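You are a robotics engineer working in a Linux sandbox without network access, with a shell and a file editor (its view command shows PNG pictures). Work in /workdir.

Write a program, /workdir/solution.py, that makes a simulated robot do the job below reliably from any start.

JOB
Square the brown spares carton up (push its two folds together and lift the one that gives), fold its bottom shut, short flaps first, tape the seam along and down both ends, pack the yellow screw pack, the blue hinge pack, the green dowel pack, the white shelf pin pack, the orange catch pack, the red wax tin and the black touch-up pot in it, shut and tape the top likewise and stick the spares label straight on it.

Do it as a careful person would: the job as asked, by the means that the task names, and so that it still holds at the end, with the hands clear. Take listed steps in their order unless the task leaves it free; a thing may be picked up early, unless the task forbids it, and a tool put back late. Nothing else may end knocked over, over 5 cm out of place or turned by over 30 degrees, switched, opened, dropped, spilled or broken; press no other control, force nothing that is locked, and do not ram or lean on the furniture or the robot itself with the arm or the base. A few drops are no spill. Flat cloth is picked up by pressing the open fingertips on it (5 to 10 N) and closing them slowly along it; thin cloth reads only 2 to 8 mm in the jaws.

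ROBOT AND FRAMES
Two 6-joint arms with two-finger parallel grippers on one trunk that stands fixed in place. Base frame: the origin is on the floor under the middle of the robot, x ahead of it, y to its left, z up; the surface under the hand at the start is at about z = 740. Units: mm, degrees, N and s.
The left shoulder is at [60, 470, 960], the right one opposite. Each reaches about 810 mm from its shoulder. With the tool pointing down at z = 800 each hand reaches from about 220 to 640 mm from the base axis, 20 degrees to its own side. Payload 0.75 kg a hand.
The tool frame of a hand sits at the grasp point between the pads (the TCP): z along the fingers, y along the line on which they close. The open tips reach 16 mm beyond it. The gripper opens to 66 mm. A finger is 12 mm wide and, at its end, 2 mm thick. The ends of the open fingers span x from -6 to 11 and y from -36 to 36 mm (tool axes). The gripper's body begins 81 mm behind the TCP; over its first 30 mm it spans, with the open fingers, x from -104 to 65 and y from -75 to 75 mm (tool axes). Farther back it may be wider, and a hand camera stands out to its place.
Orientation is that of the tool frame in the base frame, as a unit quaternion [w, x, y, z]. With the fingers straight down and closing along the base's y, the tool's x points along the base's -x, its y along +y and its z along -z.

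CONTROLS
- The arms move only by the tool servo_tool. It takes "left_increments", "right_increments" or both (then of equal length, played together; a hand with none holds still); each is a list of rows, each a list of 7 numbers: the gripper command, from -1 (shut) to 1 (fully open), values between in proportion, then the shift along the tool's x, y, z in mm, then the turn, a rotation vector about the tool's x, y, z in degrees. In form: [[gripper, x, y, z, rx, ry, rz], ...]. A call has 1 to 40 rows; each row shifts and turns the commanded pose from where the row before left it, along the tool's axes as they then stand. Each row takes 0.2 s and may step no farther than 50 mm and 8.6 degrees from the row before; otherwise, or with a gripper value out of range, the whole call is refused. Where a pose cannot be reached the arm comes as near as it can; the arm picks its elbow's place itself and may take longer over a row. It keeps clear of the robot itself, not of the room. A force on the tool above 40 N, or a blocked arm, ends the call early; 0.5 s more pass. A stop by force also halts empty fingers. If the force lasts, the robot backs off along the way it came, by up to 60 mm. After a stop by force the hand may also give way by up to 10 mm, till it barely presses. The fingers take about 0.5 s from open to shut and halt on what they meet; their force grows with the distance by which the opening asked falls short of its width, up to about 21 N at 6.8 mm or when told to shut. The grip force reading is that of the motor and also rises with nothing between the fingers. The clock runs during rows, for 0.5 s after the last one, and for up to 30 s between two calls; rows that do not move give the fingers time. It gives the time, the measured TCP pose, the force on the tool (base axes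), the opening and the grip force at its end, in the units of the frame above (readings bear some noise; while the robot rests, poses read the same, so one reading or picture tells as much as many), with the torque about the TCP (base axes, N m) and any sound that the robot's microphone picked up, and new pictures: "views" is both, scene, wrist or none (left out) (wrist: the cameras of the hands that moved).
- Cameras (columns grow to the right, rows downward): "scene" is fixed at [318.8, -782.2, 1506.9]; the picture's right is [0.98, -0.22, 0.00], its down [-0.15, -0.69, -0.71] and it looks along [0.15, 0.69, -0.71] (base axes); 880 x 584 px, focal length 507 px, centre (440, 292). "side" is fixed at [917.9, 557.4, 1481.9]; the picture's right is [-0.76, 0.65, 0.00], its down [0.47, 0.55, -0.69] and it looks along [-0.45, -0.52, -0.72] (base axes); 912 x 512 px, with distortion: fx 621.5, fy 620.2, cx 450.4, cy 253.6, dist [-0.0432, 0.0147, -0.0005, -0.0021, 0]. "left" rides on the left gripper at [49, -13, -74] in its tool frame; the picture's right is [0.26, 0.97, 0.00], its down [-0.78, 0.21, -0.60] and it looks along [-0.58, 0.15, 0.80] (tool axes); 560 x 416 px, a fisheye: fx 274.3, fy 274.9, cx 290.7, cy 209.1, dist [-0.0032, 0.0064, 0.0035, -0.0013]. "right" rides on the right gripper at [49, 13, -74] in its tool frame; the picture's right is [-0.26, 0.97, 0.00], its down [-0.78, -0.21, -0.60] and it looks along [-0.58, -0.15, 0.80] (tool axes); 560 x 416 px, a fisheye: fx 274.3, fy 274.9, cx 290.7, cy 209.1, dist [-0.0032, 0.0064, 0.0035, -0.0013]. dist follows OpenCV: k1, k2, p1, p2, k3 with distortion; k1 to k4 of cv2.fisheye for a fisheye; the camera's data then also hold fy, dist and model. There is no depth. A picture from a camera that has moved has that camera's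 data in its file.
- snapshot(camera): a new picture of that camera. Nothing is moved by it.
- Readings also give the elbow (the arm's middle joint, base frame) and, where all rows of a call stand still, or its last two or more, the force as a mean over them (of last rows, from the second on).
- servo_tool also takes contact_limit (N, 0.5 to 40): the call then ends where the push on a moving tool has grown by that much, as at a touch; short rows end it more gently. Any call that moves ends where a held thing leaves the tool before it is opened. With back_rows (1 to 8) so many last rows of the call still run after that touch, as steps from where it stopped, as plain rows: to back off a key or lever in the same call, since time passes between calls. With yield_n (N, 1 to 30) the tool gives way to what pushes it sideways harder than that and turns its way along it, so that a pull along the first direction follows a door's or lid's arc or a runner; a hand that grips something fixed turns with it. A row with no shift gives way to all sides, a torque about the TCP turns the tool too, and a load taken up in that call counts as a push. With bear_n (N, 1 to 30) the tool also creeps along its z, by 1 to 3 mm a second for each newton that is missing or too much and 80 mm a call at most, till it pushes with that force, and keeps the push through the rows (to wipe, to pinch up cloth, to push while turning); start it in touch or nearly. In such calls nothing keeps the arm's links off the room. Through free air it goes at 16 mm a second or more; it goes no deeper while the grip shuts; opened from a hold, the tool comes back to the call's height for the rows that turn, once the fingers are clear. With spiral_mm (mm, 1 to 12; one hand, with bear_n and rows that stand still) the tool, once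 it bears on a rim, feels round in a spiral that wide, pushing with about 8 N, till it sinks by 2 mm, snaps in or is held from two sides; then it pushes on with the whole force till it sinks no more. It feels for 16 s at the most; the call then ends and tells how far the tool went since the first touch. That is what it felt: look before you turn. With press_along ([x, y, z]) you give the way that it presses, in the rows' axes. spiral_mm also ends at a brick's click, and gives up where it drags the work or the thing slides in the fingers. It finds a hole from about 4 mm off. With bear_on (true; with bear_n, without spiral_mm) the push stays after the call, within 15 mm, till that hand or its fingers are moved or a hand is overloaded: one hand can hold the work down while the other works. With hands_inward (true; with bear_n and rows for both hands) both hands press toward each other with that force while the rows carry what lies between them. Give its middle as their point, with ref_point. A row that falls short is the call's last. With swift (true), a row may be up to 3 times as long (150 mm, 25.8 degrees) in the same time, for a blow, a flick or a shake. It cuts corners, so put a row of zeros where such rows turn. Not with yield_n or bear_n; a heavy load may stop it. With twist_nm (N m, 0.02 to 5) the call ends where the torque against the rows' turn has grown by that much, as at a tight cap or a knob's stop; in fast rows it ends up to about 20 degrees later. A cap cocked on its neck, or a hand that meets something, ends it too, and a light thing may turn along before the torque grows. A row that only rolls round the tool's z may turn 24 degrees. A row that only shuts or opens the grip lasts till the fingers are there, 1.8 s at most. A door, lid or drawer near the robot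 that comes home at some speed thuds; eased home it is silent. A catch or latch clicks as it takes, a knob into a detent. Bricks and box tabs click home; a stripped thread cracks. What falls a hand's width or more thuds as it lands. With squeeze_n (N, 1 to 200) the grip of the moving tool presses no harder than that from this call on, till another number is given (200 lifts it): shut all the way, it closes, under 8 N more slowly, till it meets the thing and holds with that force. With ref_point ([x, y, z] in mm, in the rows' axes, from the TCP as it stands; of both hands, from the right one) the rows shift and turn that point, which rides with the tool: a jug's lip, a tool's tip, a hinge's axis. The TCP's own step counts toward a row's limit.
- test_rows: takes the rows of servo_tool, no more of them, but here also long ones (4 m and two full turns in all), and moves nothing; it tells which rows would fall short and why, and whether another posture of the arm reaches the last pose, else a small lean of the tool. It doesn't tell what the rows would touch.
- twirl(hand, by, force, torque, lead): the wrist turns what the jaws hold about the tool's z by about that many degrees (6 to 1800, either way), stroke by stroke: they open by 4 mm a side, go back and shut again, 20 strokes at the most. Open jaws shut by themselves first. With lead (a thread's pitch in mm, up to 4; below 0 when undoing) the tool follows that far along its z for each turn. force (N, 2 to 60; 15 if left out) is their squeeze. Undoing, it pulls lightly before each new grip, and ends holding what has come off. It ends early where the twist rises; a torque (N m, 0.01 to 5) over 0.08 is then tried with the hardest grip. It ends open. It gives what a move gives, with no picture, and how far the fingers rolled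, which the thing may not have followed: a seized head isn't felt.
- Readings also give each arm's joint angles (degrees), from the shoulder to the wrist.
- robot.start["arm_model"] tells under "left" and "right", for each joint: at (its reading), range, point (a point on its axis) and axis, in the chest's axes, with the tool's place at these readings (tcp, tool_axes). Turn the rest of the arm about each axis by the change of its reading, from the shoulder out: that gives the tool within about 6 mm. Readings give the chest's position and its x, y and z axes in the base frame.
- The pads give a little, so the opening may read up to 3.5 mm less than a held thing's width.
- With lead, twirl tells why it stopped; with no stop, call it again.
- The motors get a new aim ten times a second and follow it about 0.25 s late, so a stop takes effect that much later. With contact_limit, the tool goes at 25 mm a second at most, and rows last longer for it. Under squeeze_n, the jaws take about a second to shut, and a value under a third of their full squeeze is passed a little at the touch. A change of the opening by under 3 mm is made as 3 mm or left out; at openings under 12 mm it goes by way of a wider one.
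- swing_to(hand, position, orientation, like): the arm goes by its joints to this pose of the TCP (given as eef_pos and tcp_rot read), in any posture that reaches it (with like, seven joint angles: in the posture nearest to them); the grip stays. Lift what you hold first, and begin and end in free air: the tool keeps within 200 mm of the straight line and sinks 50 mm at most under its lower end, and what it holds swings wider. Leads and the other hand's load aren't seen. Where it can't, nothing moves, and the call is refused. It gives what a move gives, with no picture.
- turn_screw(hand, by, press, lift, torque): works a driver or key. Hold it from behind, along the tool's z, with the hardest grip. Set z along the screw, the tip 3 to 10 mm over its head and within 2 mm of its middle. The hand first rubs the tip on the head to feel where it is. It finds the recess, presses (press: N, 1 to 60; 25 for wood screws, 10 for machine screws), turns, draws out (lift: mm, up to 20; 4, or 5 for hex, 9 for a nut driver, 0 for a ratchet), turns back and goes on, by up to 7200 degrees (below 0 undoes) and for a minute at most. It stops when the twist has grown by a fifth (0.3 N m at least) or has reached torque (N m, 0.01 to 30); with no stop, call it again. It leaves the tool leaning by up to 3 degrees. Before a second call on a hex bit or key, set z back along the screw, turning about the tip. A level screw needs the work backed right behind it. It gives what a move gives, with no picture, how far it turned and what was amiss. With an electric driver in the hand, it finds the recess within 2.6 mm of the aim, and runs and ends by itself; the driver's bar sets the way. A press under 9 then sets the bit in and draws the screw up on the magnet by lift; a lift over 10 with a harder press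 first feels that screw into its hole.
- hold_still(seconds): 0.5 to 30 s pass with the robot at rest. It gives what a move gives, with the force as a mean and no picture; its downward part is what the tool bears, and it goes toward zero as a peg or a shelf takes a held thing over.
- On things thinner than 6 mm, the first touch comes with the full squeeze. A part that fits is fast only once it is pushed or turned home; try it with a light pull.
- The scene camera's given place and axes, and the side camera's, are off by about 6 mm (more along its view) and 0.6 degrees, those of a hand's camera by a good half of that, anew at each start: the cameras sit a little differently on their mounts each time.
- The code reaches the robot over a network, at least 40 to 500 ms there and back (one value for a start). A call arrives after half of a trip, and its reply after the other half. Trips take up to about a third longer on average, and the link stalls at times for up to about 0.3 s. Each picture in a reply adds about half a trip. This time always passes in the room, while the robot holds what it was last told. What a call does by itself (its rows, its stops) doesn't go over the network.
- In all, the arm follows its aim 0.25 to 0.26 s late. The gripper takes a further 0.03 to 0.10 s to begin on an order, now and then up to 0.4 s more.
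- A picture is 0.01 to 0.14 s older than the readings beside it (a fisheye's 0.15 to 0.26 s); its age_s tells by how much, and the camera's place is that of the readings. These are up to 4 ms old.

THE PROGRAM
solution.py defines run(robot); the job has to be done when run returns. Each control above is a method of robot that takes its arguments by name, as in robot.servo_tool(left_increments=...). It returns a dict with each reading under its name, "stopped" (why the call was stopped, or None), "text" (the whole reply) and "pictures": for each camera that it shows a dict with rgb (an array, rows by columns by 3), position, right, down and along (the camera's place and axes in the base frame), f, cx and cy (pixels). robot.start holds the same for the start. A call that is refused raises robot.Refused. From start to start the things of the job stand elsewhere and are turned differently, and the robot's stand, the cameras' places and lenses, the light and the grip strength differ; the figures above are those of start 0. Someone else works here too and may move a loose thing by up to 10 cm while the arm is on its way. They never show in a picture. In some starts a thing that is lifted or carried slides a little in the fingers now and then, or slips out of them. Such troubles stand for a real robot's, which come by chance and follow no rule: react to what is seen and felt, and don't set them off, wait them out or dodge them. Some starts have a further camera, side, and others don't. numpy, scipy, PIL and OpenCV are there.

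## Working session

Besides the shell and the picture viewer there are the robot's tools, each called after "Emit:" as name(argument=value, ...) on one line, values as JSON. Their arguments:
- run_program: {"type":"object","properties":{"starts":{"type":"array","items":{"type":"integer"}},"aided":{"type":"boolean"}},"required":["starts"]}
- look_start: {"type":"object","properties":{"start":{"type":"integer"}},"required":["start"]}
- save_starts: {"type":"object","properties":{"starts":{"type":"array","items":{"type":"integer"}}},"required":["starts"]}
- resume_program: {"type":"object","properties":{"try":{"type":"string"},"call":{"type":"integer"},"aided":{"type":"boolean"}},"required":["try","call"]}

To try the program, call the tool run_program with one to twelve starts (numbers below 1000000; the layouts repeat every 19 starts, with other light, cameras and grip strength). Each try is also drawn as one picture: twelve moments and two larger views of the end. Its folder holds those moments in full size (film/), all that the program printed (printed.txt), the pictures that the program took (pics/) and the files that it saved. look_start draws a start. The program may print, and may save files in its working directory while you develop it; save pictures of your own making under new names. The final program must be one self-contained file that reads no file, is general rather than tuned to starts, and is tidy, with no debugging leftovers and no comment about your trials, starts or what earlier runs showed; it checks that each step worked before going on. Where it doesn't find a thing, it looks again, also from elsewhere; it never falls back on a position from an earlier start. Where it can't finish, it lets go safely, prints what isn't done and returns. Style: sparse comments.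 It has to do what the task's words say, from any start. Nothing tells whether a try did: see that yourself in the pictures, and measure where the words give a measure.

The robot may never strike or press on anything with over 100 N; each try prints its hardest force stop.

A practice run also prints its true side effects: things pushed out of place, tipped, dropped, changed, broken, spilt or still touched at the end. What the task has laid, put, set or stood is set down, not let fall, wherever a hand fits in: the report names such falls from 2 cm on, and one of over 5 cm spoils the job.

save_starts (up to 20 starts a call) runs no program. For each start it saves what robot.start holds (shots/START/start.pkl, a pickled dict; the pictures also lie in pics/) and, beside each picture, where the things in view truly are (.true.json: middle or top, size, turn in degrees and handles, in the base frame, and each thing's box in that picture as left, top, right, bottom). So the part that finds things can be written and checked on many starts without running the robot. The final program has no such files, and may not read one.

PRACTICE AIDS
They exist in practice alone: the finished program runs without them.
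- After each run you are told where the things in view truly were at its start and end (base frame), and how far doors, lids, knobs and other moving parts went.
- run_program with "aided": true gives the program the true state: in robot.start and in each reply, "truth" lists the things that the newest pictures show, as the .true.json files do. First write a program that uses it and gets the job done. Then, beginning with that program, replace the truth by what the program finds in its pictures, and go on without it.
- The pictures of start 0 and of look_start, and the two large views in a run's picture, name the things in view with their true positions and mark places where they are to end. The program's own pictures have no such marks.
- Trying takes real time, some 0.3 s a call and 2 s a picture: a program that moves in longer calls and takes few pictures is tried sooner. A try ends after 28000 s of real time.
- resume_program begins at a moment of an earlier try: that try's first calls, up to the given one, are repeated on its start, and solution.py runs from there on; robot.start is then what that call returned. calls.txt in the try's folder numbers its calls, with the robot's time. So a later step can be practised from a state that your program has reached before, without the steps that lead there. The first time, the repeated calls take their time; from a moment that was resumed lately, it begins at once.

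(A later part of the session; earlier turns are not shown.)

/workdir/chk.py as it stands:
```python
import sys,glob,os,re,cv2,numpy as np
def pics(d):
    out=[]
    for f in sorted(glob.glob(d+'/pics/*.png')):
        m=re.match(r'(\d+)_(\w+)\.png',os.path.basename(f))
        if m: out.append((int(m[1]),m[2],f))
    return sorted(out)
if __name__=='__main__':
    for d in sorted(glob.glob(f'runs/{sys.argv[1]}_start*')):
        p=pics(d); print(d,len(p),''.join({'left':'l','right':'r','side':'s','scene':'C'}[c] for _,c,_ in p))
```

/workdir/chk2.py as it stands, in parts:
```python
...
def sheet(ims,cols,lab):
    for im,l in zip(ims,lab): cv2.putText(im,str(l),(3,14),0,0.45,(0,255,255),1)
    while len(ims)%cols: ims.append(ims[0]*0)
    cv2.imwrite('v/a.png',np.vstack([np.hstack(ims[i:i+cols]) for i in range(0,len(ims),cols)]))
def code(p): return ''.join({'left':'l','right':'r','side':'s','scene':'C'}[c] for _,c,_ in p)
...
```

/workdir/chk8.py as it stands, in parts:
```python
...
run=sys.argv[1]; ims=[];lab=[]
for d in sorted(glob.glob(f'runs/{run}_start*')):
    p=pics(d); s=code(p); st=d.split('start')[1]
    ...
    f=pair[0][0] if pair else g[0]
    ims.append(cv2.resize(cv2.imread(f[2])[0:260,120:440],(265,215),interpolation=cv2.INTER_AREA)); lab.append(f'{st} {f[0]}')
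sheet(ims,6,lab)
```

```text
truly, parts that move: brown spares carton back bottom flap turns from 90 (shut) to 0 (open) degrees: 0 at the start, -0.5 to 90.3 on the way, 90 at the end; brown spares carton back wall turns from 90 (shut) to 0 (open) degrees: 178 at the start, 45 to 178 on the way, 90.2 at the end; brown spares carton front bottom flap turns from 90 (shut) to 0 (open) degrees: 0 at the start, -0.9 to 90.3 on the way, 90 at the end; brown spares carton right bottom flap turns from 90 (shut) to 0 (open) degrees: -0 at the start, -0.4 to 140.7 on the way, 89.7 at the end; brown spares carton left bottom flap turns from 90 (shut) to 0 (open) degrees: 0 at the start, -0.1 to 140.9 on the way, 89.7 at the end; brown spares carton left wall turns from 90 (shut) to 0 (open) degrees: 2 at the start, 2 to 93.4 on the way, 89.8 at the end; brown spares carton left top flap turns from 90 (shut) to 0 (open) degrees: 0 at the start, -86.7 to 135.2 on the way, 90 at the end; brown spares carton front top flap turns from 90 (shut) to 0 (open) degrees: 0 at the start, -91.5 to 90.3 on the way, 90.2 at the end

start 770735: the program ran to its end; ended at 1603 s after 673 calls; force stops 0; side effects: none; picture: runs/081_start770735/film.png
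truly, at the start (base frame, mm): brown spares carton middle [405.0, 19.0, 742.0], turned -95.0 degrees; yellow screw pack middle [386.0, 236.0, 766.0], turned -68.0 degrees; brown spares carton inside top [361.0, 23.0, 828.0], turned -95.0 degrees; blue hinge pack middle [354.0, 331.0, 762.0], turned -75.0 degrees; green dowel pack middle [462.0, 262.0, 769.0], turned -77.0 degrees; white shelf pin pack middle [430.0, 357.0, 764.0], turned -66.0 degrees; orange catch pack middle [538.0, 287.0, 763.0], turned -70.0 degrees; red wax tin middle [511.0, 383.0, 761.0], turned -72.0 degrees; black touch-up pot middle [612.0, 317.0, 769.0], turned -72.0 degrees; spares label middle [435.0, -502.0, 824.0], turned -90.0 degrees; brown spares carton back bottom flap middle [297.0, -142.0, 752.0], turned to 0.0 degrees (shut 90.0, open 0.0); brown spares carton back wall middle [390.0, -150.0, 752.0], turned to 178.0 degrees (shut 90.0, open 0.0); brown spares carton front bottom flap middle [312.0, 28.0, 742.0], turned to 0.0 degrees (shut 90.0, open 0.0); brown spares carton left bottom flap middle [319.0, 62.0, 749.0], turned to 0.0 degrees (shut 90.0, open 0.0); brown spares carton left wall middle [408.0, 54.0, 749.0], turned to 2.0 degrees (shut 90.0, open 0.0); brown spares carton right bottom flap middle [297.0, -177.0, 745.0], turned to -0.0 degrees (shut 90.0, open 0.0)
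truly, at the end (base frame, mm): brown spares carton middle [399.0, -51.0, 792.0], turned -27.0 degrees; spares label middle [376.0, -89.0, 845.0], turned -117.0 degrees; label feeder middle [462.0, -502.0, 786.0], turned -90.0 degrees; red carton tape gun middle [440.0, -364.0, 778.0], turned 2.0 degrees; tape gun board middle [440.0, -432.0, 744.0], turned -90.0 degrees; brown spares carton back top flap middle [339.0, -167.0, 843.0], turned to 90.1 degrees (shut 90.0, open 0.0); brown spares carton back wall middle [320.0, -205.0, 792.0], turned to 90.2 degrees (shut 90.0, open 0.0); spares board middle [484.0, 322.0, 744.0], turned -72.0 degrees; brown spares carton right top flap middle [429.0, -164.0, 839.0], turned to 90.0 degrees (shut 90.0, open 0.0); orange work shirt middle [423.0, 630.0, 751.0], its own corners (two of the hem, then the upper outer ends) [[581.0, 675.0, 748.0], [581.0, 583.0, 750.0], [478.0, 530.0, 750.0], [478.0, 731.0, 750.0]], the middle of its top edge [606.0, 630.0, 742.0], 29% lying open; brown spares carton right wall middle [468.0, -184.0, 792.0], turned to 89.8 degrees (shut 90.0, open 0.0); brown spares carton left top flap middle [290.0, -92.0, 839.0], turned to 90.0 degrees (shut 90.0, open 0.0); brown spares carton front top flap middle [379.0, -89.0, 843.0], turned to 90.2 degrees (shut 90.0, open 0.0)
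truly, parts that move: brown spares carton back bottom flap turns from 90 (shut) to 0 (open) degrees: 0 at the start, -3.3 to 90.3 on the way, 90 at the end; brown spares carton back wall turns from 90 (shut) to 0 (open) degrees: 178 at the start, 45 to 178 on the way, 90.2 at the end; brown spares carton front bottom flap turns from 90 (shut) to 0 (open) degrees: 0 at the start, -2.9 to 90.3 on the way, 90 at the end; brown spares carton left bottom flap turns from 90 (shut) to 0 (open) degrees: 0 at the start, 0 to 140.6 on the way, 89.7 at the end; brown spares carton left wall turns from 90 (shut) to 0 (open) degrees: 2 at the start, 2 to 92.1 on the way, 89.8 at the end; brown spares carton right bottom flap turns from 90 (shut) to 0 (open) degrees: -0 at the start, -0 to 140.5 on the way, 89.7 at the end; brown spares carton right wall turns from 90 (shut) to 0 (open) degrees: 2 at the start, 2 to 135 on the way, 89.8 at the end; brown spares carton left top flap turns from 90 (shut) to 0 (open) degrees: 0 at the start, -86.4 to 135.3 on the way, 90 at the end
Trouble: the white shelf pin pack seems to have moved.
Trouble: stopped in row 9 (left hand): the held thing left the tool; the commanded pose is now the measured one.

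start 555804: the program ran to its end; ended at 1630 s after 619 calls; force stops 0; side effects: none; picture: runs/081_start555804/film.png
truly, at the start (base frame, mm): brown spares carton middle [416.0, 28.0, 742.0], turned -87.0 degrees; yellow screw pack middle [287.0, 244.0, 766.0], turned -85.0 degrees; brown spares carton inside top [372.0, 25.0, 828.0], turned -87.0 degrees; blue hinge pack middle [286.0, 344.0, 762.0], turned -92.0 degrees; green dowel pack middle [367.0, 245.0, 769.0], turned -94.0 degrees; white shelf pin pack middle [366.0, 345.0, 764.0], turned -83.0 degrees; orange catch pack middle [447.0, 245.0, 763.0], turned -87.0 degrees; red wax tin middle [451.0, 345.0, 761.0], turned -89.0 degrees; black touch-up pot middle [527.0, 251.0, 769.0], turned -89.0 degrees; spares label middle [435.0, -497.0, 824.0], turned -100.0 degrees; brown spares carton front bottom flap middle [323.0, 23.0, 742.0], turned to 0.0 degrees (shut 90.0, open 0.0); brown spares carton left bottom flap middle [324.0, 58.0, 749.0], turned to 0.0 degrees (shut 90.0, open 0.0); spares board middle [407.0, 295.0, 744.0], turned -89.0 degrees; brown spares carton back bottom flap middle [332.0, -147.0, 752.0], turned to 0.0 degrees (shut 90.0, open 0.0); brown spares carton left wall middle [414.0, 63.0, 749.0], turned to 2.0 degrees (shut 90.0, open 0.0); brown spares carton right bottom flap middle [338.0, -182.0, 745.0], turned to -0.0 degrees (shut 90.0, open 0.0)
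truly, at the end (base frame, mm): brown spares carton middle [404.0, -52.0, 792.0], turned -28.0 degrees; spares label middle [381.0, -95.0, 845.0], turned -119.0 degrees; label feeder middle [461.0, -502.0, 786.0], turned -100.0 degrees; spares board middle [407.0, 295.0, 744.0], turned -89.0 degrees; red carton tape gun middle [461.0, -361.0, 778.0], turned -9.0 degrees; tape gun board middle [452.0, -429.0, 744.0], turned -100.0 degrees; brown spares carton back top flap middle [343.0, -167.0, 843.0], turned to 90.1 degrees (shut 90.0, open 0.0); brown spares carton back wall middle [323.0, -205.0, 792.0], turned to 90.2 degrees (shut 90.0, open 0.0); orange work shirt middle [373.0, 630.0, 751.0], its own corners (two of the hem, then the upper outer ends) [[530.0, 676.0, 748.0], [530.0, 584.0, 750.0], [428.0, 530.0, 750.0], [428.0, 731.0, 750.0]], the middle of its top edge [556.0, 630.0, 742.0], 29% lying open; brown spares carton left top flap middle [294.0, -91.0, 839.0], turned to 90.0 degrees (shut 90.0, open 0.0); brown spares carton front top flap middle [384.0, -90.0, 843.0], turned to 90.2 degrees (shut 90.0, open 0.0)
truly, parts that move: brown spares carton front bottom flap turns from 90 (shut) to 0 (open) degrees: 0 at the start, -1 to 90.3 on the way, 90 at the end; brown spares carton left bottom flap turns from 90 (shut) to 0 (open) degrees: 0 at the start, -0.1 to 140.5 on the way, 89.7 at the end; brown spares carton back bottom flap turns from 90 (shut) to 0 (open) degrees: 0 at the start, -0.4 to 90.3 on the way, 90 at the end; brown spares carton left wall turns from 90 (shut) to 0 (open) degrees: 2 at the start, 2 to 93.4 on the way, 89.8 at the end; brown spares carton right bottom flap turns from 90 (shut) to 0 (open) degrees: -0 at the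 start, -0 to 140.5 on the way, 89.7 at the end; brown spares carton left top flap turns from 90 (shut) to 0 (open) degrees: 0 at the start, -87.4 to 135.2 on the way, 90 at the end; brown spares carton front top flap turns from 90 (shut) to 0 (open) degrees: 0 at the start, -91.8 to 90.3 on the way, 90.2 at the end; brown spares carton back wall turns from 90 (shut) to 0 (open) degrees: 178 at the start, 45 to 178 on the way, 90.2 at the end

start 159668: the program ran to its end; ended at 1451 s after 645 calls; force stops 0; side effects: none; picture: runs/081_start159668/film.png
truly, at the start (base frame, mm): brown spares carton middle [460.0, 41.0, 742.0], turned -88.0 degrees; yellow screw pack middle [326.0, 293.0, 766.0], turned -92.0 degrees; brown spares carton inside top [415.0, 39.0, 828.0], turned -88.0 degrees; blue hinge pack middle [336.0, 393.0, 762.0], turned -99.0 degrees; green dowel pack middle [406.0, 285.0, 769.0], turned -101.0 degrees; white shelf pin pack middle [416.0, 385.0, 764.0], turned -90.0 degrees; orange catch pack middle [485.0, 277.0, 763.0], turned -94.0 degrees; red wax tin middle [500.0, 376.0, 761.0], turned -96.0 degrees; black touch-up pot middle [565.0, 274.0, 769.0], turned -96.0 degrees; spares label middle [507.0, -474.0, 824.0], turned -90.0 degrees; brown spares carton front bottom flap middle [366.0, 37.0, 742.0], turned to 0.0 degrees (shut 90.0, open 0.0); brown spares carton left bottom flap middle [369.0, 72.0, 749.0], turned to 0.0 degrees (shut 90.0, open 0.0); brown spares carton back bottom flap middle [373.0, -133.0, 752.0], turned to 0.0 degrees (shut 90.0, open 0.0); brown spares carton left wall middle [458.0, 76.0, 749.0], turned to 2.0 degrees (shut 90.0, open 0.0); brown spares carton back wall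 middle [467.0, -129.0, 752.0], turned to 178.0 degrees (shut 90.0, open 0.0); brown spares carton right bottom flap middle [379.0, -168.0, 745.0], turned to -0.0 degrees (shut 90.0, open 0.0)
truly, at the end (base frame, mm): brown spares carton middle [400.0, -37.0, 792.0], turned -29.0 degrees; spares label middle [378.0, -80.0, 845.0], turned -119.0 degrees; spares board middle [451.0, 331.0, 744.0], turned -96.0 degrees; label feeder middle [534.0, -474.0, 786.0], turned -90.0 degrees; brown spares carton back top flap middle [338.0, -152.0, 843.0], turned to 90.1 degrees (shut 90.0, open 0.0); brown spares carton back wall middle [317.0, -190.0, 792.0], turned to 90.1 degrees (shut 90.0, open 0.0); tape gun board middle [513.0, -404.0, 744.0], turned -90.0 degrees; brown spares carton right top flap middle [428.0, -151.0, 839.0], turned to 90.0 degrees (shut 90.0, open 0.0); red carton tape gun middle [517.0, -337.0, 778.0], turned 1.0 degrees; orange work shirt middle [423.0, 630.0, 751.0], its own corners (two of the hem, then the upper outer ends) [[581.0, 675.0, 748.0], [581.0, 583.0, 750.0], [478.0, 530.0, 750.0], [478.0, 731.0, 750.0]], the middle of its top edge [606.0, 630.0, 742.0], 29% lying open; brown spares carton right wall middle [465.0, -172.0, 792.0], turned to 89.9 degrees (shut 90.0, open 0.0); brown spares carton left top flap middle [289.0, -76.0, 839.0], turned to 90.0 degrees (shut 90.0, open 0.0); brown spares carton front top flap middle [379.0, -75.0, 843.0], turned to 90.2 degrees (shut 90.0, open 0.0)
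truly, parts that move: brown spares carton front bottom flap turns from 90 (shut) to 0 (open) degrees: 0 at the start, -1.1 to 90.3 on the way, 90 at the end; brown spares carton left bottom flap turns from 90 (shut) to 0 (open) degrees: 0 at the start, -0.7 to 140.4 on the way, 89.7 at the end; brown spares carton back bottom flap turns from 90 (shut) to 0 (open) degrees: 0 at the start, -0.9 to 90.3 on the way, 90 at the end; brown spares carton left wall turns from 90 (shut) to 0 (open) degrees: 2 at the start, 2 to 92.1 on the way, 89.9 at the end; brown spares carton back wall turns from 90 (shut) to 0 (open) degrees: 178 at the start, 46.6 to 178 on the way, 90.1 at the end; brown spares carton right bottom flap turns from 90 (shut) to 0 (open) degrees: -0 at the start, -0.8 to 140.3 on the way, 89.7 at the end; brown spares carton left top flap turns from 90 (shut) to 0 (open) degrees: 0 at the start, -87.9 to 135.3 on the way, 90 at the end; brown spares carton front top flap turns from 90 (shut) to 0 (open) degrees: 0 at the start, -90.9 to 90.3 on the way, 90.2 at the end
Trouble: the orange catch pack seems to have moved.

start 166562: the program ran to its end; ended at 1583 s after 621 calls; force stops 0; side effects: none; picture: runs/081_start166562/film.png
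truly, at the start (base frame, mm): brown spares carton middle [423.0, 41.0, 742.0], turned -80.0 degrees; yellow screw pack middle [340.0, 250.0, 766.0], turned -86.0 degrees; brown spares carton inside top [379.0, 33.0, 828.0], turned -80.0 degrees; blue hinge pack middle [340.0, 350.0, 762.0], turned -93.0 degrees; green dowel pack middle [420.0, 250.0, 769.0], turned -95.0 degrees; white shelf pin pack middle [420.0, 350.0, 764.0], turned -84.0 degrees; orange catch pack middle [500.0, 250.0, 763.0], turned -88.0 degrees; red wax tin middle [505.0, 350.0, 761.0], turned -90.0 degrees; black touch-up pot middle [580.0, 255.0, 769.0], turned -90.0 degrees; spares label middle [470.0, -481.0, 824.0], turned -81.0 degrees; spares board middle [460.0, 300.0, 744.0], turned -90.0 degrees; brown spares carton front bottom flap middle [330.0, 24.0, 742.0], turned to 0.0 degrees (shut 90.0, open 0.0); brown spares carton left bottom flap middle [328.0, 59.0, 749.0], turned to 0.0 degrees (shut 90.0, open 0.0); brown spares carton back bottom flap middle [360.0, -143.0, 752.0], turned to 0.0 degrees (shut 90.0, open 0.0); brown spares carton left wall middle [416.0, 75.0, 749.0], turned to 2.0 degrees (shut 90.0, open 0.0); brown spares carton right bottom flap middle [370.0, -177.0, 745.0], turned to -0.0 degrees (shut 90.0, open 0.0)
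truly, at the end (base frame, mm): brown spares carton middle [396.0, -43.0, 792.0], turned -28.0 degrees; spares label middle [376.0, -86.0, 845.0], turned -119.0 degrees; label feeder middle [496.0, -477.0, 786.0], turned -81.0 degrees; red carton tape gun middle [455.0, -344.0, 778.0], turned 10.0 degrees; brown spares carton back top flap middle [336.0, -159.0, 843.0], turned to 90.1 degrees (shut 90.0, open 0.0); spares board middle [460.0, 300.0, 744.0], turned -90.0 degrees; tape gun board middle [465.0, -411.0, 744.0], turned -81.0 degrees; brown spares carton back wall middle [316.0, -197.0, 792.0], turned to 90.2 degrees (shut 90.0, open 0.0); brown spares carton right top flap middle [426.0, -157.0, 839.0], turned to 90.0 degrees (shut 90.0, open 0.0); orange work shirt middle [423.0, 630.0, 751.0], its own corners (two of the hem, then the upper outer ends) [[581.0, 675.0, 748.0], [581.0, 583.0, 750.0], [478.0, 530.0, 750.0], [478.0, 731.0, 750.0]], the middle of its top edge [606.0, 630.0, 742.0], 29% lying open; brown spares carton right wall middle [464.0, -177.0, 792.0], turned to 89.8 degrees (shut 90.0, open 0.0); brown spares carton left top flap middle [286.0, -84.0, 839.0], turned to 90.0 degrees (shut 90.0, open 0.0); brown spares carton front top flap middle [376.0, -82.0, 843.0], turned to 90.2 degrees (shut 90.0, open 0.0)
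truly, parts that move: brown spares carton front bottom flap turns from 90 (shut) to 0 (open) degrees: 0 at the start, -3.5 to 90.3 on the way, 90 at the end; brown spares carton left bottom flap turns from 90 (shut) to 0 (open) degrees: 0 at the start, -0.1 to 140.7 on the way, 89.7 at the end; brown spares carton back bottom flap turns from 90 (shut) to 0 (open) degrees: 0 at the start, -1.5 to 90.3 on the way, 90 at the end; brown spares carton left wall turns from 90 (shut) to 0 (open) degrees: 2 at the start, 2 to 93.4 on the way, 89.8 at the end; brown spares carton right bottom flap turns from 90 (shut) to 0 (open) degrees: -0 at the start, -0 to 140.6 on the way, 89.7 at the end; brown spares carton left top flap turns from 90 (shut) to 0 (open) degrees: 0 at the start, -88.4 to 135.3 on the way, 90 at the end; brown spares carton front top flap turns from 90 (shut) to 0 (open) degrees: 0 at the start, -92.3 to 90.3 on the way, 90.2 at the end; brown spares carton back wall turns from 90 (shut) to 0 (open) degrees: 178 at the start, 45 to 178 on the way, 90.2 at the end

start 4108: the program ran to its end; ended at 1424 s after 617 calls; force stops 0; side effects: none; picture: runs/081_start4108/film.png
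truly, at the start (base frame, mm): brown spares carton middle [391.0, 29.0, 742.0], turned -86.0 degrees; yellow screw pack middle [267.0, 234.0, 766.0], turned -78.0 degrees; brown spares carton inside top [346.0, 26.0, 828.0], turned -86.0 degrees; blue hinge pack middle [253.0, 333.0, 762.0], turned -85.0 degrees; green dowel pack middle [346.0, 244.0, 769.0], turned -87.0 degrees; white shelf pin pack middle [333.0, 344.0, 764.0], turned -76.0 degrees; orange catch pack middle [425.0, 255.0, 763.0], turned -80.0 degrees; red wax tin middle [417.0, 355.0, 761.0], turned -82.0 degrees; black touch-up pot middle [504.0, 270.0, 769.0], turned -82.0 degrees; spares label middle [447.0, -476.0, 824.0], turned -82.0 degrees; spares board middle [379.0, 299.0, 744.0], turned -82.0 degrees; brown spares carton front bottom flap middle [297.0, 23.0, 742.0], turned to 0.0 degrees (shut 90.0, open 0.0); brown spares carton left bottom flap middle [299.0, 58.0, 749.0], turned to 0.0 degrees (shut 90.0, open 0.0); brown spares carton back bottom flap middle [309.0, -147.0, 752.0], turned to 0.0 degrees (shut 90.0, open 0.0); brown spares carton left wall middle [389.0, 64.0, 749.0], turned to 2.0 degrees (shut 90.0, open 0.0); brown spares carton back wall middle [402.0, -140.0, 752.0], turned to 178.0 degrees (shut 90.0, open 0.0)
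truly, at the end (base frame, mm): brown spares carton middle [399.0, -36.0, 792.0], turned -27.0 degrees; spares label middle [378.0, -77.0, 845.0], turned -118.0 degrees; label feeder middle [474.0, -472.0, 786.0], turned -82.0 degrees; spares board middle [379.0, 301.0, 744.0], turned -82.0 degrees; red carton tape gun middle [438.0, -342.0, 778.0], turned 9.0 degrees; tape gun board middle [443.0, -406.0, 744.0], turned -82.0 degrees; brown spares carton back top flap middle [339.0, -152.0, 843.0], turned to 90.1 degrees (shut 90.0, open 0.0); brown spares carton back wall middle [319.0, -190.0, 792.0], turned to 90.2 degrees (shut 90.0, open 0.0); brown spares carton right top flap middle [429.0, -149.0, 839.0], turned to 89.9 degrees (shut 90.0, open 0.0); orange work shirt middle [373.0, 630.0, 751.0], its own corners (two of the hem, then the upper outer ends) [[531.0, 675.0, 748.0], [531.0, 583.0, 750.0], [428.0, 530.0, 750.0], [428.0, 731.0, 750.0]], the middle of its top edge [556.0, 630.0, 742.0], 29% lying open; brown spares carton right wall middle [467.0, -169.0, 792.0], turned to 89.8 degrees (shut 90.0, open 0.0); brown spares carton left top flap middle [289.0, -77.0, 839.0], turned to 89.9 degrees (shut 90.0, open 0.0); brown spares carton front top flap middle [379.0, -74.0, 843.0], turned to 90.2 degrees (shut 90.0, open 0.0)
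truly, parts that move: brown spares carton front bottom flap turns from 90 (shut) to 0 (open) degrees: 0 at the start, -3.2 to 90.3 on the way, 90 at the end; brown spares carton left bottom flap turns from 90 (shut) to 0 (open) degrees: 0 at the start, 0 to 140.5 on the way, 89.7 at the end; brown spares carton back bottom flap turns from 90 (shut) to 0 (open) degrees: 0 at the start, -1.6 to 90.3 on the way, 90 at the end; brown spares carton left wall turns from 90 (shut) to 0 (open) degrees: 2 at the start, 2 to 93.2 on the way, 89.8 at the end; brown spares carton back wall turns from 90 (shut) to 0 (open) degrees: 178 at the start, 45 to 178 on the way, 90.2 at the end; brown spares carton left top flap turns from 90 (shut) to 0 (open) degrees: 0 at the start, -88.3 to 135.3 on the way, 89.9 at the end; brown spares carton front top flap turns from 90 (shut) to 0 (open) degrees: 0 at the start, -92.6 to 90.3 on the way, 90.2 at the end; brown spares carton back top flap turns from 90 (shut) to 0 (open) degrees: 0 at the start, -91.9 to 90.3 on the way, 90.1 at the end

start 8521: the program ran to its end; ended at 1450 s after 622 calls; force stops 0; side effects: none; picture: runs/081_start8521/film.png
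truly, at the start (base frame, mm): brown spares carton middle [413.0, 23.0, 742.0], turned -76.0 degrees; yellow screw pack middle [527.0, 333.0, 766.0], turned 85.0 degrees; brown spares carton inside top [369.0, 13.0, 828.0], turned -76.0 degrees; blue hinge pack middle [511.0, 234.0, 762.0], turned 78.0 degrees; green dowel pack middle [448.0, 346.0, 769.0], turned 76.0 degrees; white shelf pin pack middle [432.0, 247.0, 764.0], turned 87.0 degrees; orange catch pack middle [369.0, 359.0, 763.0], turned 83.0 degrees; red wax tin middle [348.0, 261.0, 761.0], turned 81.0 degrees; black touch-up pot middle [289.0, 366.0, 769.0], turned 81.0 degrees; spares label middle [417.0, -545.0, 824.0], turned -90.0 degrees; brown spares carton front bottom flap middle [322.0, 1.0, 742.0], turned to 0.0 degrees (shut 90.0, open 0.0); brown spares carton left bottom flap middle [317.0, 36.0, 749.0], turned to 0.0 degrees (shut 90.0, open 0.0); brown spares carton back bottom flap middle [362.0, -164.0, 752.0], turned to 0.0 degrees (shut 90.0, open 0.0); spares board middle [400.0, 303.0, 744.0], turned 81.0 degrees; brown spares carton left wall middle [404.0, 57.0, 749.0], turned to 2.0 degrees (shut 90.0, open 0.0); brown spares carton right bottom flap middle [375.0, -197.0, 745.0], turned to -0.0 degrees (shut 90.0, open 0.0)
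truly, at the end (base frame, mm): brown spares carton middle [398.0, -53.0, 792.0], turned -27.0 degrees; spares label middle [377.0, -93.0, 845.0], turned -118.0 degrees; red carton tape gun middle [424.0, -407.0, 778.0], turned 2.0 degrees; label feeder middle [443.0, -545.0, 786.0], turned -90.0 degrees; spares board middle [400.0, 303.0, 744.0], turned 81.0 degrees; tape gun board middle [421.0, -475.0, 744.0], turned -90.0 degrees; brown spares carton back top flap middle [339.0, -169.0, 843.0], turned to 90.1 degrees (shut 90.0, open 0.0); brown spares carton back wall middle [319.0, -207.0, 792.0], turned to 90.2 degrees (shut 90.0, open 0.0); orange work shirt middle [373.0, 580.0, 751.0], its own corners (two of the hem, then the upper outer ends) [[531.0, 625.0, 748.0], [531.0, 533.0, 750.0], [428.0, 480.0, 750.0], [428.0, 681.0, 750.0]], the middle of its top edge [556.0, 580.0, 742.0], 29% lying open; brown spares carton right top flap middle [429.0, -166.0, 839.0], turned to 90.0 degrees (shut 90.0, open 0.0); brown spares carton right wall middle [467.0, -186.0, 792.0], turned to 89.8 degrees (shut 90.0, open 0.0); brown spares carton left top flap middle [289.0, -94.0, 839.0], turned to 90.0 degrees (shut 90.0, open 0.0); brown spares carton front top flap middle [379.0, -91.0, 843.0], turned to 90.2 degrees (shut 90.0, open 0.0)
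truly, parts that move: brown spares carton front bottom flap turns from 90 (shut) to 0 (open) degrees: 0 at the start, -0.6 to 90.3 on the way, 90 at the end; brown spares carton left bottom flap turns from 90 (shut) to 0 (open) degrees: 0 at the start, -0.4 to 140.6 on the way, 89.7 at the end; brown spares carton back bottom flap turns from 90 (shut) to 0 (open) degrees: 0 at the start, -0.6 to 90.3 on the way, 90 at the end; brown spares carton left wall turns from 90 (shut) to 0 (open) degrees: 2 at the start, 2 to 93.4 on the way, 89.8 at the end; brown spares carton right bottom flap turns from 90 (shut) to 0 (open) degrees: -0 at the start, -0.7 to 139.9 on the way, 89.7 at the end; brown spares carton left top flap turns from 90 (shut) to 0 (open) degrees: 0 at the start, -88.2 to 135.3 on the way, 90 at the end; brown spares carton front top flap turns from 90 (shut) to 0 (open) degrees: 0 at the start, -92.6 to 90.3 on the way, 90.2 at the end; brown spares carton back wall turns from 90 (shut) to 0 (open) degrees: 178 at the start, 45 to 178 on the way, 90.2 at the end

start 262700: the program ran to its end; ended at 1416 s after 623 calls; force stops 0; side effects: none; picture: runs/081_start262700/film.png
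truly, at the start (base frame, mm): brown spares carton middle [445.0, 27.0, 742.0], turned -110.0 degrees; yellow screw pack middle [334.0, 265.0, 766.0], turned -88.0 degrees; brown spares carton inside top [403.0, 42.0, 828.0], turned -110.0 degrees; blue hinge pack middle [336.0, 365.0, 762.0], turned -95.0 degrees; green dowel pack middle [414.0, 263.0, 769.0], turned -97.0 degrees; white shelf pin pack middle [416.0, 363.0, 764.0], turned -86.0 degrees; orange catch pack middle [494.0, 261.0, 763.0], turned -90.0 degrees; red wax tin middle [501.0, 360.0, 761.0], turned -92.0 degrees; black touch-up pot middle [574.0, 263.0, 769.0], turned -92.0 degrees; spares label middle [465.0, -494.0, 824.0], turned -93.0 degrees; brown spares carton back bottom flap middle [299.0, -101.0, 752.0], turned to 0.0 degrees (shut 90.0, open 0.0); spares board middle [455.0, 312.0, 744.0], turned -92.0 degrees; brown spares carton right bottom flap middle [290.0, -136.0, 745.0], turned to -0.0 degrees (shut 90.0, open 0.0); brown spares carton back wall middle [387.0, -133.0, 752.0], turned to 178.0 degrees (shut 90.0, open 0.0); brown spares carton right wall middle [375.0, -166.0, 745.0], turned to 2.0 degrees (shut 90.0, open 0.0); brown spares carton front bottom flap middle [356.0, 59.0, 742.0], turned to 0.0 degrees (shut 90.0, open 0.0)
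truly, at the end (base frame, mm): brown spares carton middle [406.0, -52.0, 792.0], turned -30.0 degrees; spares label middle [382.0, -95.0, 845.0], turned -120.0 degrees; label feeder middle [491.0, -495.0, 786.0], turned -93.0 degrees; spares board middle [455.0, 312.0, 744.0], turned -92.0 degrees; brown spares carton back top flap middle [342.0, -166.0, 843.0], turned to 90.1 degrees (shut 90.0, open 0.0); tape gun board middle [474.0, -424.0, 744.0], turned -93.0 degrees; red carton tape gun middle [484.0, -357.0, 778.0], turned -3.0 degrees; brown spares carton back wall middle [320.0, -203.0, 792.0], turned to 90.1 degrees (shut 90.0, open 0.0); orange work shirt middle [423.0, 630.0, 751.0], its own corners (two of the hem, then the upper outer ends) [[581.0, 675.0, 748.0], [581.0, 583.0, 750.0], [478.0, 530.0, 750.0], [478.0, 731.0, 750.0]], the middle of its top edge [606.0, 630.0, 742.0], 29% lying open; brown spares carton right wall middle [469.0, -188.0, 792.0], turned to 89.9 degrees (shut 90.0, open 0.0); brown spares carton left top flap middle [295.0, -89.0, 839.0], turned to 89.9 degrees (shut 90.0, open 0.0); brown spares carton front top flap middle [385.0, -90.0, 843.0], turned to 90.2 degrees (shut 90.0, open 0.0)
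truly, parts that move: brown spares carton back bottom flap turns from 90 (shut) to 0 (open) degrees: 0 at the start, -1.5 to 90.3 on the way, 90 at the end; brown spares carton right bottom flap turns from 90 (shut) to 0 (open) degrees: -0 at the start, -7 to 140.6 on the way, 89.7 at the end; brown spares carton back wall turns from 90 (shut) to 0 (open) degrees: 178 at the start, 47.5 to 178 on the way, 90.1 at the end; brown spares carton right wall turns from 90 (shut) to 0 (open) degrees: 2 at the start, 2 to 132.5 on the way, 89.9 at the end; brown spares carton front bottom flap turns from 90 (shut) to 0 (open) degrees: 0 at the start, -1.5 to 90.3 on the way, 90 at the end; brown spares carton left bottom flap turns from 90 (shut) to 0 (open) degrees: 0 at the start, -0.5 to 140.6 on the way, 89.7 at the end; brown spares carton left wall turns from 90 (shut) to 0 (open) degrees: 2 at the start, 2 to 92.1 on the way, 89.8 at the end; brown spares carton left top flap turns from 90 (shut) to 0 (open) degrees: 0 at the start, -86.2 to 135.4 on the way, 89.9 at the end

start 965167: the program ran to its end; ended at 1763 s after 639 calls; force stops 0; side effects: none; picture: runs/081_start965167/film.png
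truly, at the start (base frame, mm): brown spares carton middle [437.0, 70.0, 742.0], turned -101.0 degrees; yellow screw pack middle [362.0, 311.0, 766.0], turned -96.0 degrees; brown spares carton inside top [393.0, 79.0, 828.0], turned -101.0 degrees; blue hinge pack middle [379.0, 410.0, 762.0], turned -103.0 degrees; green dowel pack middle [441.0, 298.0, 769.0], turned -105.0 degrees; white shelf pin pack middle [458.0, 396.0, 764.0], turned -94.0 degrees; orange catch pack middle [520.0, 284.0, 763.0], turned -98.0 degrees; red wax tin middle [542.0, 382.0, 761.0], turned -100.0 degrees; black touch-up pot middle [600.0, 275.0, 769.0], turned -100.0 degrees; spares label middle [464.0, -508.0, 824.0], turned -86.0 degrees; brown spares carton back bottom flap middle [312.0, -78.0, 752.0], turned to 0.0 degrees (shut 90.0, open 0.0); brown spares carton back wall middle [404.0, -96.0, 752.0], turned to 178.0 degrees (shut 90.0, open 0.0); brown spares carton right bottom flap middle [309.0, -113.0, 745.0], turned to -0.0 degrees (shut 90.0, open 0.0); brown spares carton front bottom flap middle [345.0, 89.0, 742.0], turned to 0.0 degrees (shut 90.0, open 0.0); brown spares carton left bottom flap middle [355.0, 122.0, 749.0], turned to 0.0 degrees (shut 90.0, open 0.0); brown spares carton left wall middle [444.0, 105.0, 749.0], turned to 2.0 degrees (shut 90.0, open 0.0)
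truly, at the end (base frame, mm): brown spares carton middle [398.0, -54.0, 792.0], turned -28.0 degrees; spares label middle [377.0, -96.0, 845.0], turned -119.0 degrees; label feeder middle [490.0, -507.0, 786.0], turned -86.0 degrees; brown spares carton back top flap middle [337.0, -169.0, 843.0], turned to 90.1 degrees (shut 90.0, open 0.0); red carton tape gun middle [464.0, -371.0, 778.0], turned 5.0 degrees; brown spares carton back wall middle [317.0, -207.0, 792.0], turned to 90.2 degrees (shut 90.0, open 0.0); tape gun board middle [464.0, -438.0, 744.0], turned -86.0 degrees; spares board middle [489.0, 340.0, 744.0], turned -100.0 degrees; orange work shirt middle [423.0, 630.0, 751.0], its own corners (two of the hem, then the upper outer ends) [[580.0, 676.0, 748.0], [580.0, 584.0, 750.0], [478.0, 530.0, 750.0], [478.0, 731.0, 750.0]], the middle of its top edge [606.0, 630.0, 742.0], 29% lying open; brown spares carton left top flap middle [288.0, -93.0, 839.0], turned to 90.0 degrees (shut 90.0, open 0.0); brown spares carton front top flap middle [378.0, -92.0, 843.0], turned to 90.2 degrees (shut 90.0, open 0.0)
truly, parts that move: brown spares carton back bottom flap turns from 90 (shut) to 0 (open) degrees: 0 at the start, -1.1 to 90.3 on the way, 90 at the end; brown spares carton back wall turns from 90 (shut) to 0 (open) degrees: 178 at the start, 45 to 178 on the way, 90.2 at the end; brown spares carton right bottom flap turns from 90 (shut) to 0 (open) degrees: -0 at the start, -0.3 to 140.3 on the way, 89.7 at the end; brown spares carton front bottom flap turns from 90 (shut) to 0 (open) degrees: 0 at the start, -0.4 to 90.3 on the way, 90 at the end; brown spares carton left bottom flap turns from 90 (shut) to 0 (open) degrees: 0 at the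 start, 0 to 140.7 on the way, 89.7 at the end; brown spares carton left wall turns from 90 (shut) to 0 (open) degrees: 2 at the start, 2 to 93.4 on the way, 89.8 at the end; brown spares carton left top flap turns from 90 (shut) to 0 (open) degrees: 0 at the start, -86 to 135.3 on the way, 90 at the end; brown spares carton front top flap turns from 90 (shut) to 0 (open) degrees: 0 at the start, -88 to 90.3 on the way, 90.2 at the end
Trouble: stopped in row 7 (left hand): the held thing left the tool; the commanded pose is now the measured one.

start 270213: the program ran to its end; ended at 1754 s after 637 calls; force stops 0; side effects: none; picture: runs/081_start270213/film.png
truly, at the start (base frame, mm): brown spares carton middle [401.0, 42.0, 742.0], turned -78.0 degrees; yellow screw pack middle [306.0, 320.0, 766.0], turned -92.0 degrees; brown spares carton inside top [357.0, 33.0, 828.0], turned -78.0 degrees; blue hinge pack middle [316.0, 419.0, 762.0], turned -99.0 degrees; green dowel pack middle [385.0, 312.0, 769.0], turned -101.0 degrees; white shelf pin pack middle [395.0, 412.0, 764.0], turned -90.0 degrees; orange catch pack middle [465.0, 304.0, 763.0], turned -94.0 degrees; red wax tin middle [480.0, 403.0, 761.0], turned -96.0 degrees; black touch-up pot middle [545.0, 301.0, 769.0], turned -96.0 degrees; spares label middle [420.0, -474.0, 824.0], turned -82.0 degrees; spares board middle [430.0, 358.0, 744.0], turned -96.0 degrees; brown spares carton left bottom flap middle [306.0, 58.0, 749.0], turned to 0.0 degrees (shut 90.0, open 0.0); brown spares carton front bottom flap middle [309.0, 23.0, 742.0], turned to 0.0 degrees (shut 90.0, open 0.0); brown spares carton left wall middle [394.0, 76.0, 749.0], turned to 2.0 degrees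 (shut 90.0, open 0.0); brown spares carton back bottom flap middle [343.0, -144.0, 752.0], turned to 0.0 degrees (shut 90.0, open 0.0); brown spares carton back wall middle [435.0, -125.0, 752.0], turned to 178.0 degrees (shut 90.0, open 0.0)
truly, at the end (base frame, mm): brown spares carton middle [395.0, -33.0, 792.0], turned -28.0 degrees; spares label middle [374.0, -71.0, 845.0], turned -117.0 degrees; label feeder middle [446.0, -470.0, 786.0], turned -82.0 degrees; red carton tape gun middle [407.0, -337.0, 778.0], turned 9.0 degrees; spares board middle [430.0, 358.0, 744.0], turned -96.0 degrees; tape gun board middle [415.0, -404.0, 744.0], turned -82.0 degrees; brown spares carton back top flap middle [335.0, -149.0, 843.0], turned to 90.1 degrees (shut 90.0, open 0.0); brown spares carton back wall middle [315.0, -187.0, 792.0], turned to 90.1 degrees (shut 90.0, open 0.0); brown spares carton right top flap middle [425.0, -147.0, 839.0], turned to 90.0 degrees (shut 90.0, open 0.0); orange work shirt middle [373.0, 630.0, 751.0], its own corners (two of the hem, then the upper outer ends) [[531.0, 675.0, 748.0], [531.0, 583.0, 750.0], [428.0, 530.0, 750.0], [428.0, 731.0, 750.0]], the middle of its top edge [556.0, 630.0, 742.0], 29% lying open; brown spares carton right wall middle [463.0, -167.0, 792.0], turned to 89.9 degrees (shut 90.0, open 0.0); brown spares carton left top flap middle [286.0, -74.0, 839.0], turned to 89.9 degrees (shut 90.0, open 0.0); brown spares carton front top flap middle [375.0, -71.0, 843.0], turned to 90.2 degrees (shut 90.0, open 0.0)
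truly, parts that move: brown spares carton left bottom flap turns from 90 (shut) to 0 (open) degrees: 0 at the start, -2.6 to 140.7 on the way, 89.7 at the end; brown spares carton front bottom flap turns from 90 (shut) to 0 (open) degrees: 0 at the start, 0 to 90.3 on the way, 90 at the end; brown spares carton left wall turns from 90 (shut) to 0 (open) degrees: 2 at the start, 2 to 92.1 on the way, 89.9 at the end; brown spares carton back bottom flap turns from 90 (shut) to 0 (open) degrees: 0 at the start, -1.4 to 90.3 on the way, 90 at the end; brown spares carton back wall turns from 90 (shut) to 0 (open) degrees: 178 at the start, 46.1 to 178 on the way, 90.1 at the end; brown spares carton right bottom flap turns from 90 (shut) to 0 (open) degrees: -0 at the start, -0 to 140.3 on the way, 89.7 at the end; brown spares carton left top flap turns from 90 (shut) to 0 (open) degrees: 0 at the start, -86.8 to 135.3 on the way, 89.9 at the end; brown spares carton front top flap turns from 90 (shut) to 0 (open) degrees: 0 at the start, -87.7 to 90.3 on the way, 90.2 at the end
Trouble: the orange catch pack seems to have moved.
```

```bash
cd /workdir && export OMP_NUM_THREADS=1 && cmp solution.py old/solution_final_a.py && echo same && python chk.py 081 | cut -c1-260 && cat > chk3.py <<'E'
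from chk2 import *
run=sys.argv[1]; ims=[];lab=[]
for d in sorted(glob.glob(f'runs/{run}_start*')):
    p=pics(d); s=code(p); st=d.split('start')[1]
    m=list(re.finditer('l{4,}',s))[-1]
    i=s.index('r',m.end()); f=p[i]
    im=cv2.imread(f[2])
    ims.append(cv2.resize(im[25:185,215:385],(340,320),interpolation=cv2.INTER_CUBIC)); lab.append(f'{st} {f[0]}')
sheet(ims,4,lab)
E
python chk3.py 081 && cp v/a.png v/in.png && python chk7.py 081 && cp v/a.png v/ends.png && python chk8.py 081 && cp v/a.png v/bottom.png && cat > chk4.py <<'E'
from chk2 import *
run=sys.argv[1]; ims=[];lab=[]
for d in sorted(glob.glob(f'runs/{run}_start*')):
    p=pics(d); st=d.split('start')[1]
    f=[x for x in p if x[1]=='right'][-1]
    ims.append(cv2.resize(cv2.imread(f[2])[0:260,110:450],(265,203),interpolation=cv2.INTER_AREA)); lab.append(f'{st} {f[0]}')
sheet(ims,6,lab)
E
python chk4.py 081 && cp v/a.png v/top.png
```

```text
same
runs/081_start159668 223 lrCsCsllllllllllrrrrrrrrrrrrlCslrCsrlCslrCslrCsrlCslrCsrlCslrCsrlCslrCsrlCslrCsrlCsrrCsrCsrCsrCsrlCslrlrCsrlCslrCsrlCslrCsrlCslrCsrlCslrCsrlCsllllllllllllrlCsllllllllrlCslrCsrlCslrCsrlCslrCsrlCsrrCsrCsrCsrCsrlCslrrrCsrrlCsr
runs/081_start166562 215 lrCsCsllllllllllrrrrrrrrrrrsrlClrCssrlClrCslrCssrlClrCssrlClrCssrlClrCssrlClrCssrlCrrCsrCsrCsrCssrlClrlrCssrlClrCssrlClrCssrlClrCssrlClrCssrlCllllllllllllllllsrlClrCssrlClrCssrlClrCssrlCrrCsrCsrCsrCssrlClrrrCsrsrlCr
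runs/081_start174693 223 lrCsCsllllllllllrrrrrrrrrrrrClslrCsrClslrCslrCsrClslrCsrClslrCsrClslrCsrClslrCsrClsrrCsrCsrCsrCsrClslrlrCsrClslrCsrClslrCsrClslrCsrClslrCsrClsllllllllllrClsllllllllllrClslrCsrClslrCsrClslrCsrClsrrCsrCsrCsrCsrClslrrrCsrrClsr
runs/081_start262700 215 lrCsCsllllllllllrrrrrrrrrrrsrlClrCssrlClrCslrCssrlClrCssrlClrCssrlClrCssrlClrCssrlCrrCsrCsrCsrCssrlClrlrCssrlClrCssrlClrCssrlClrCssrlClrCssrlCllllllllllllllllsrlClrCssrlClrCssrlClrCssrlCrrCsrCsrCsrCssrlClrrrCsrsrlCr
runs/081_start270213 223 lrCsCsllllllllllrrrrrrrrrrrrslClrCsrslClrCslrCsrslClrCsrslClrCsrslClrCsrslClrCsrslCrrCsrCsrCsrCsrslClrlrCsrslClrCsrslClrCsrslClrCsrslClrCsrslCllllllllllllrslCllllllllrslClrCsrslClrCsrslClrCsrslCrrCsrCsrCsrCsrslClrrrCsrrslCr
runs/081_start4108 215 lrCsCsllllllllllrrrrrrrrrrrlrsClrCslrsClrCslrCslrsClrCslrsClrCslrsClrCslrsClrCslrsCrrCsrCsrCsrCslrsClrlrCslrsClrCslrsClrCslrsClrCslrsClrCslrsClllllllllllllllllrsClrCslrsClrCslrsClrCslrsCrrCsrCsrCsrCslrsClrrrCsrlrsCr
runs/081_start555804 215 lrCsCsllllllllllrrrrrrrrrrrClsrlrCsClsrlrCslrCsClsrlrCsClsrlrCsClsrlrCsClsrlrCsClsrrrCsrCsrCsrCsClsrlrlrCsClsrlrCsClsrlrCsClsrlrCsClsrlrCsClsrllllllllllllllllClsrlrCsClsrlrCsClsrlrCsClsrrrCsrCsrCsrCsClsrlrrrCsrClsrr
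runs/081_start770735 231 lrCsCsllllllllllrrrrrrrrrrrlCrslrCslCrslrCslrCslCrslrCslCrslrCslCrslrCslCrslrCslCrsrrCsrCsrCsrCslCrslrlrCslCrslrCslCrslrCslCrslrCslCrslrCslCrslllllllllllCrslllllllllCrslllllllCrslrCslCrslrCslCrslrCslCrsrrCsrCsrCsrCslCrslrrrCsrlCrsr
runs/081_start771337 215 lrCsCsllllllllllrrrrrrrrrrrCsrllrCsCsrllrCslrCsCsrllrCsCsrllrCsCsrllrCsCsrllrCsCsrlrrCsrCsrCsrCsCsrllrlrCsCsrllrCsCsrllrCsCsrllrCsCsrllrCsCsrlllllllllllllllllCsrllrCsCsrllrCsCsrllrCsCsrlrrCsrCsrCsrCsCsrllrrrCsrCsrlr
runs/081_start8521 215 lrCsCsllllllllllrrrrrrrrrrrlrCslrCslrCslrCslrCslrCslrCslrCslrCslrCslrCslrCslrCslrCsrrCsrCsrCsrCslrCslrlrCslrCslrCslrCslrCslrCslrCslrCslrCslrCslllllllllllllllllrCslrCslrCslrCslrCslrCslrCsrrCsrCsrCsrCslrCslrrrCsrlrCsr
runs/081_start91478 215 lrCsCsllllllllllrrrrrrrrrrrrlsClrCsrlsClrCslrCsrlsClrCsrlsClrCsrlsClrCsrlsClrCsrlsCrrCsrCsrCsrCsrlsClrlrCsrlsClrCsrlsClrCsrlsClrCsrlsClrCsrlsCllllllllllllllllrlsClrCsrlsClrCsrlsClrCsrlsCrrCsrCsrCsrCsrlsClrrrCsrrlsCr
runs/081_start965167 223 lrCsCsllllllllllrrrrrrrrrrrsrCllrCssrCllrCslrCssrCllrCssrCllrCssrCllrCssrCllrCssrClrrCsrCsrCsrCssrCllrlrCssrCllrCssrCllrCssrCllrCssrCllrCssrClllllllllllllllsrClllllllsrCllrCssrCllrCssrCllrCssrClrrCsrCsrCsrCssrCllrrrCsrsrClr
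```

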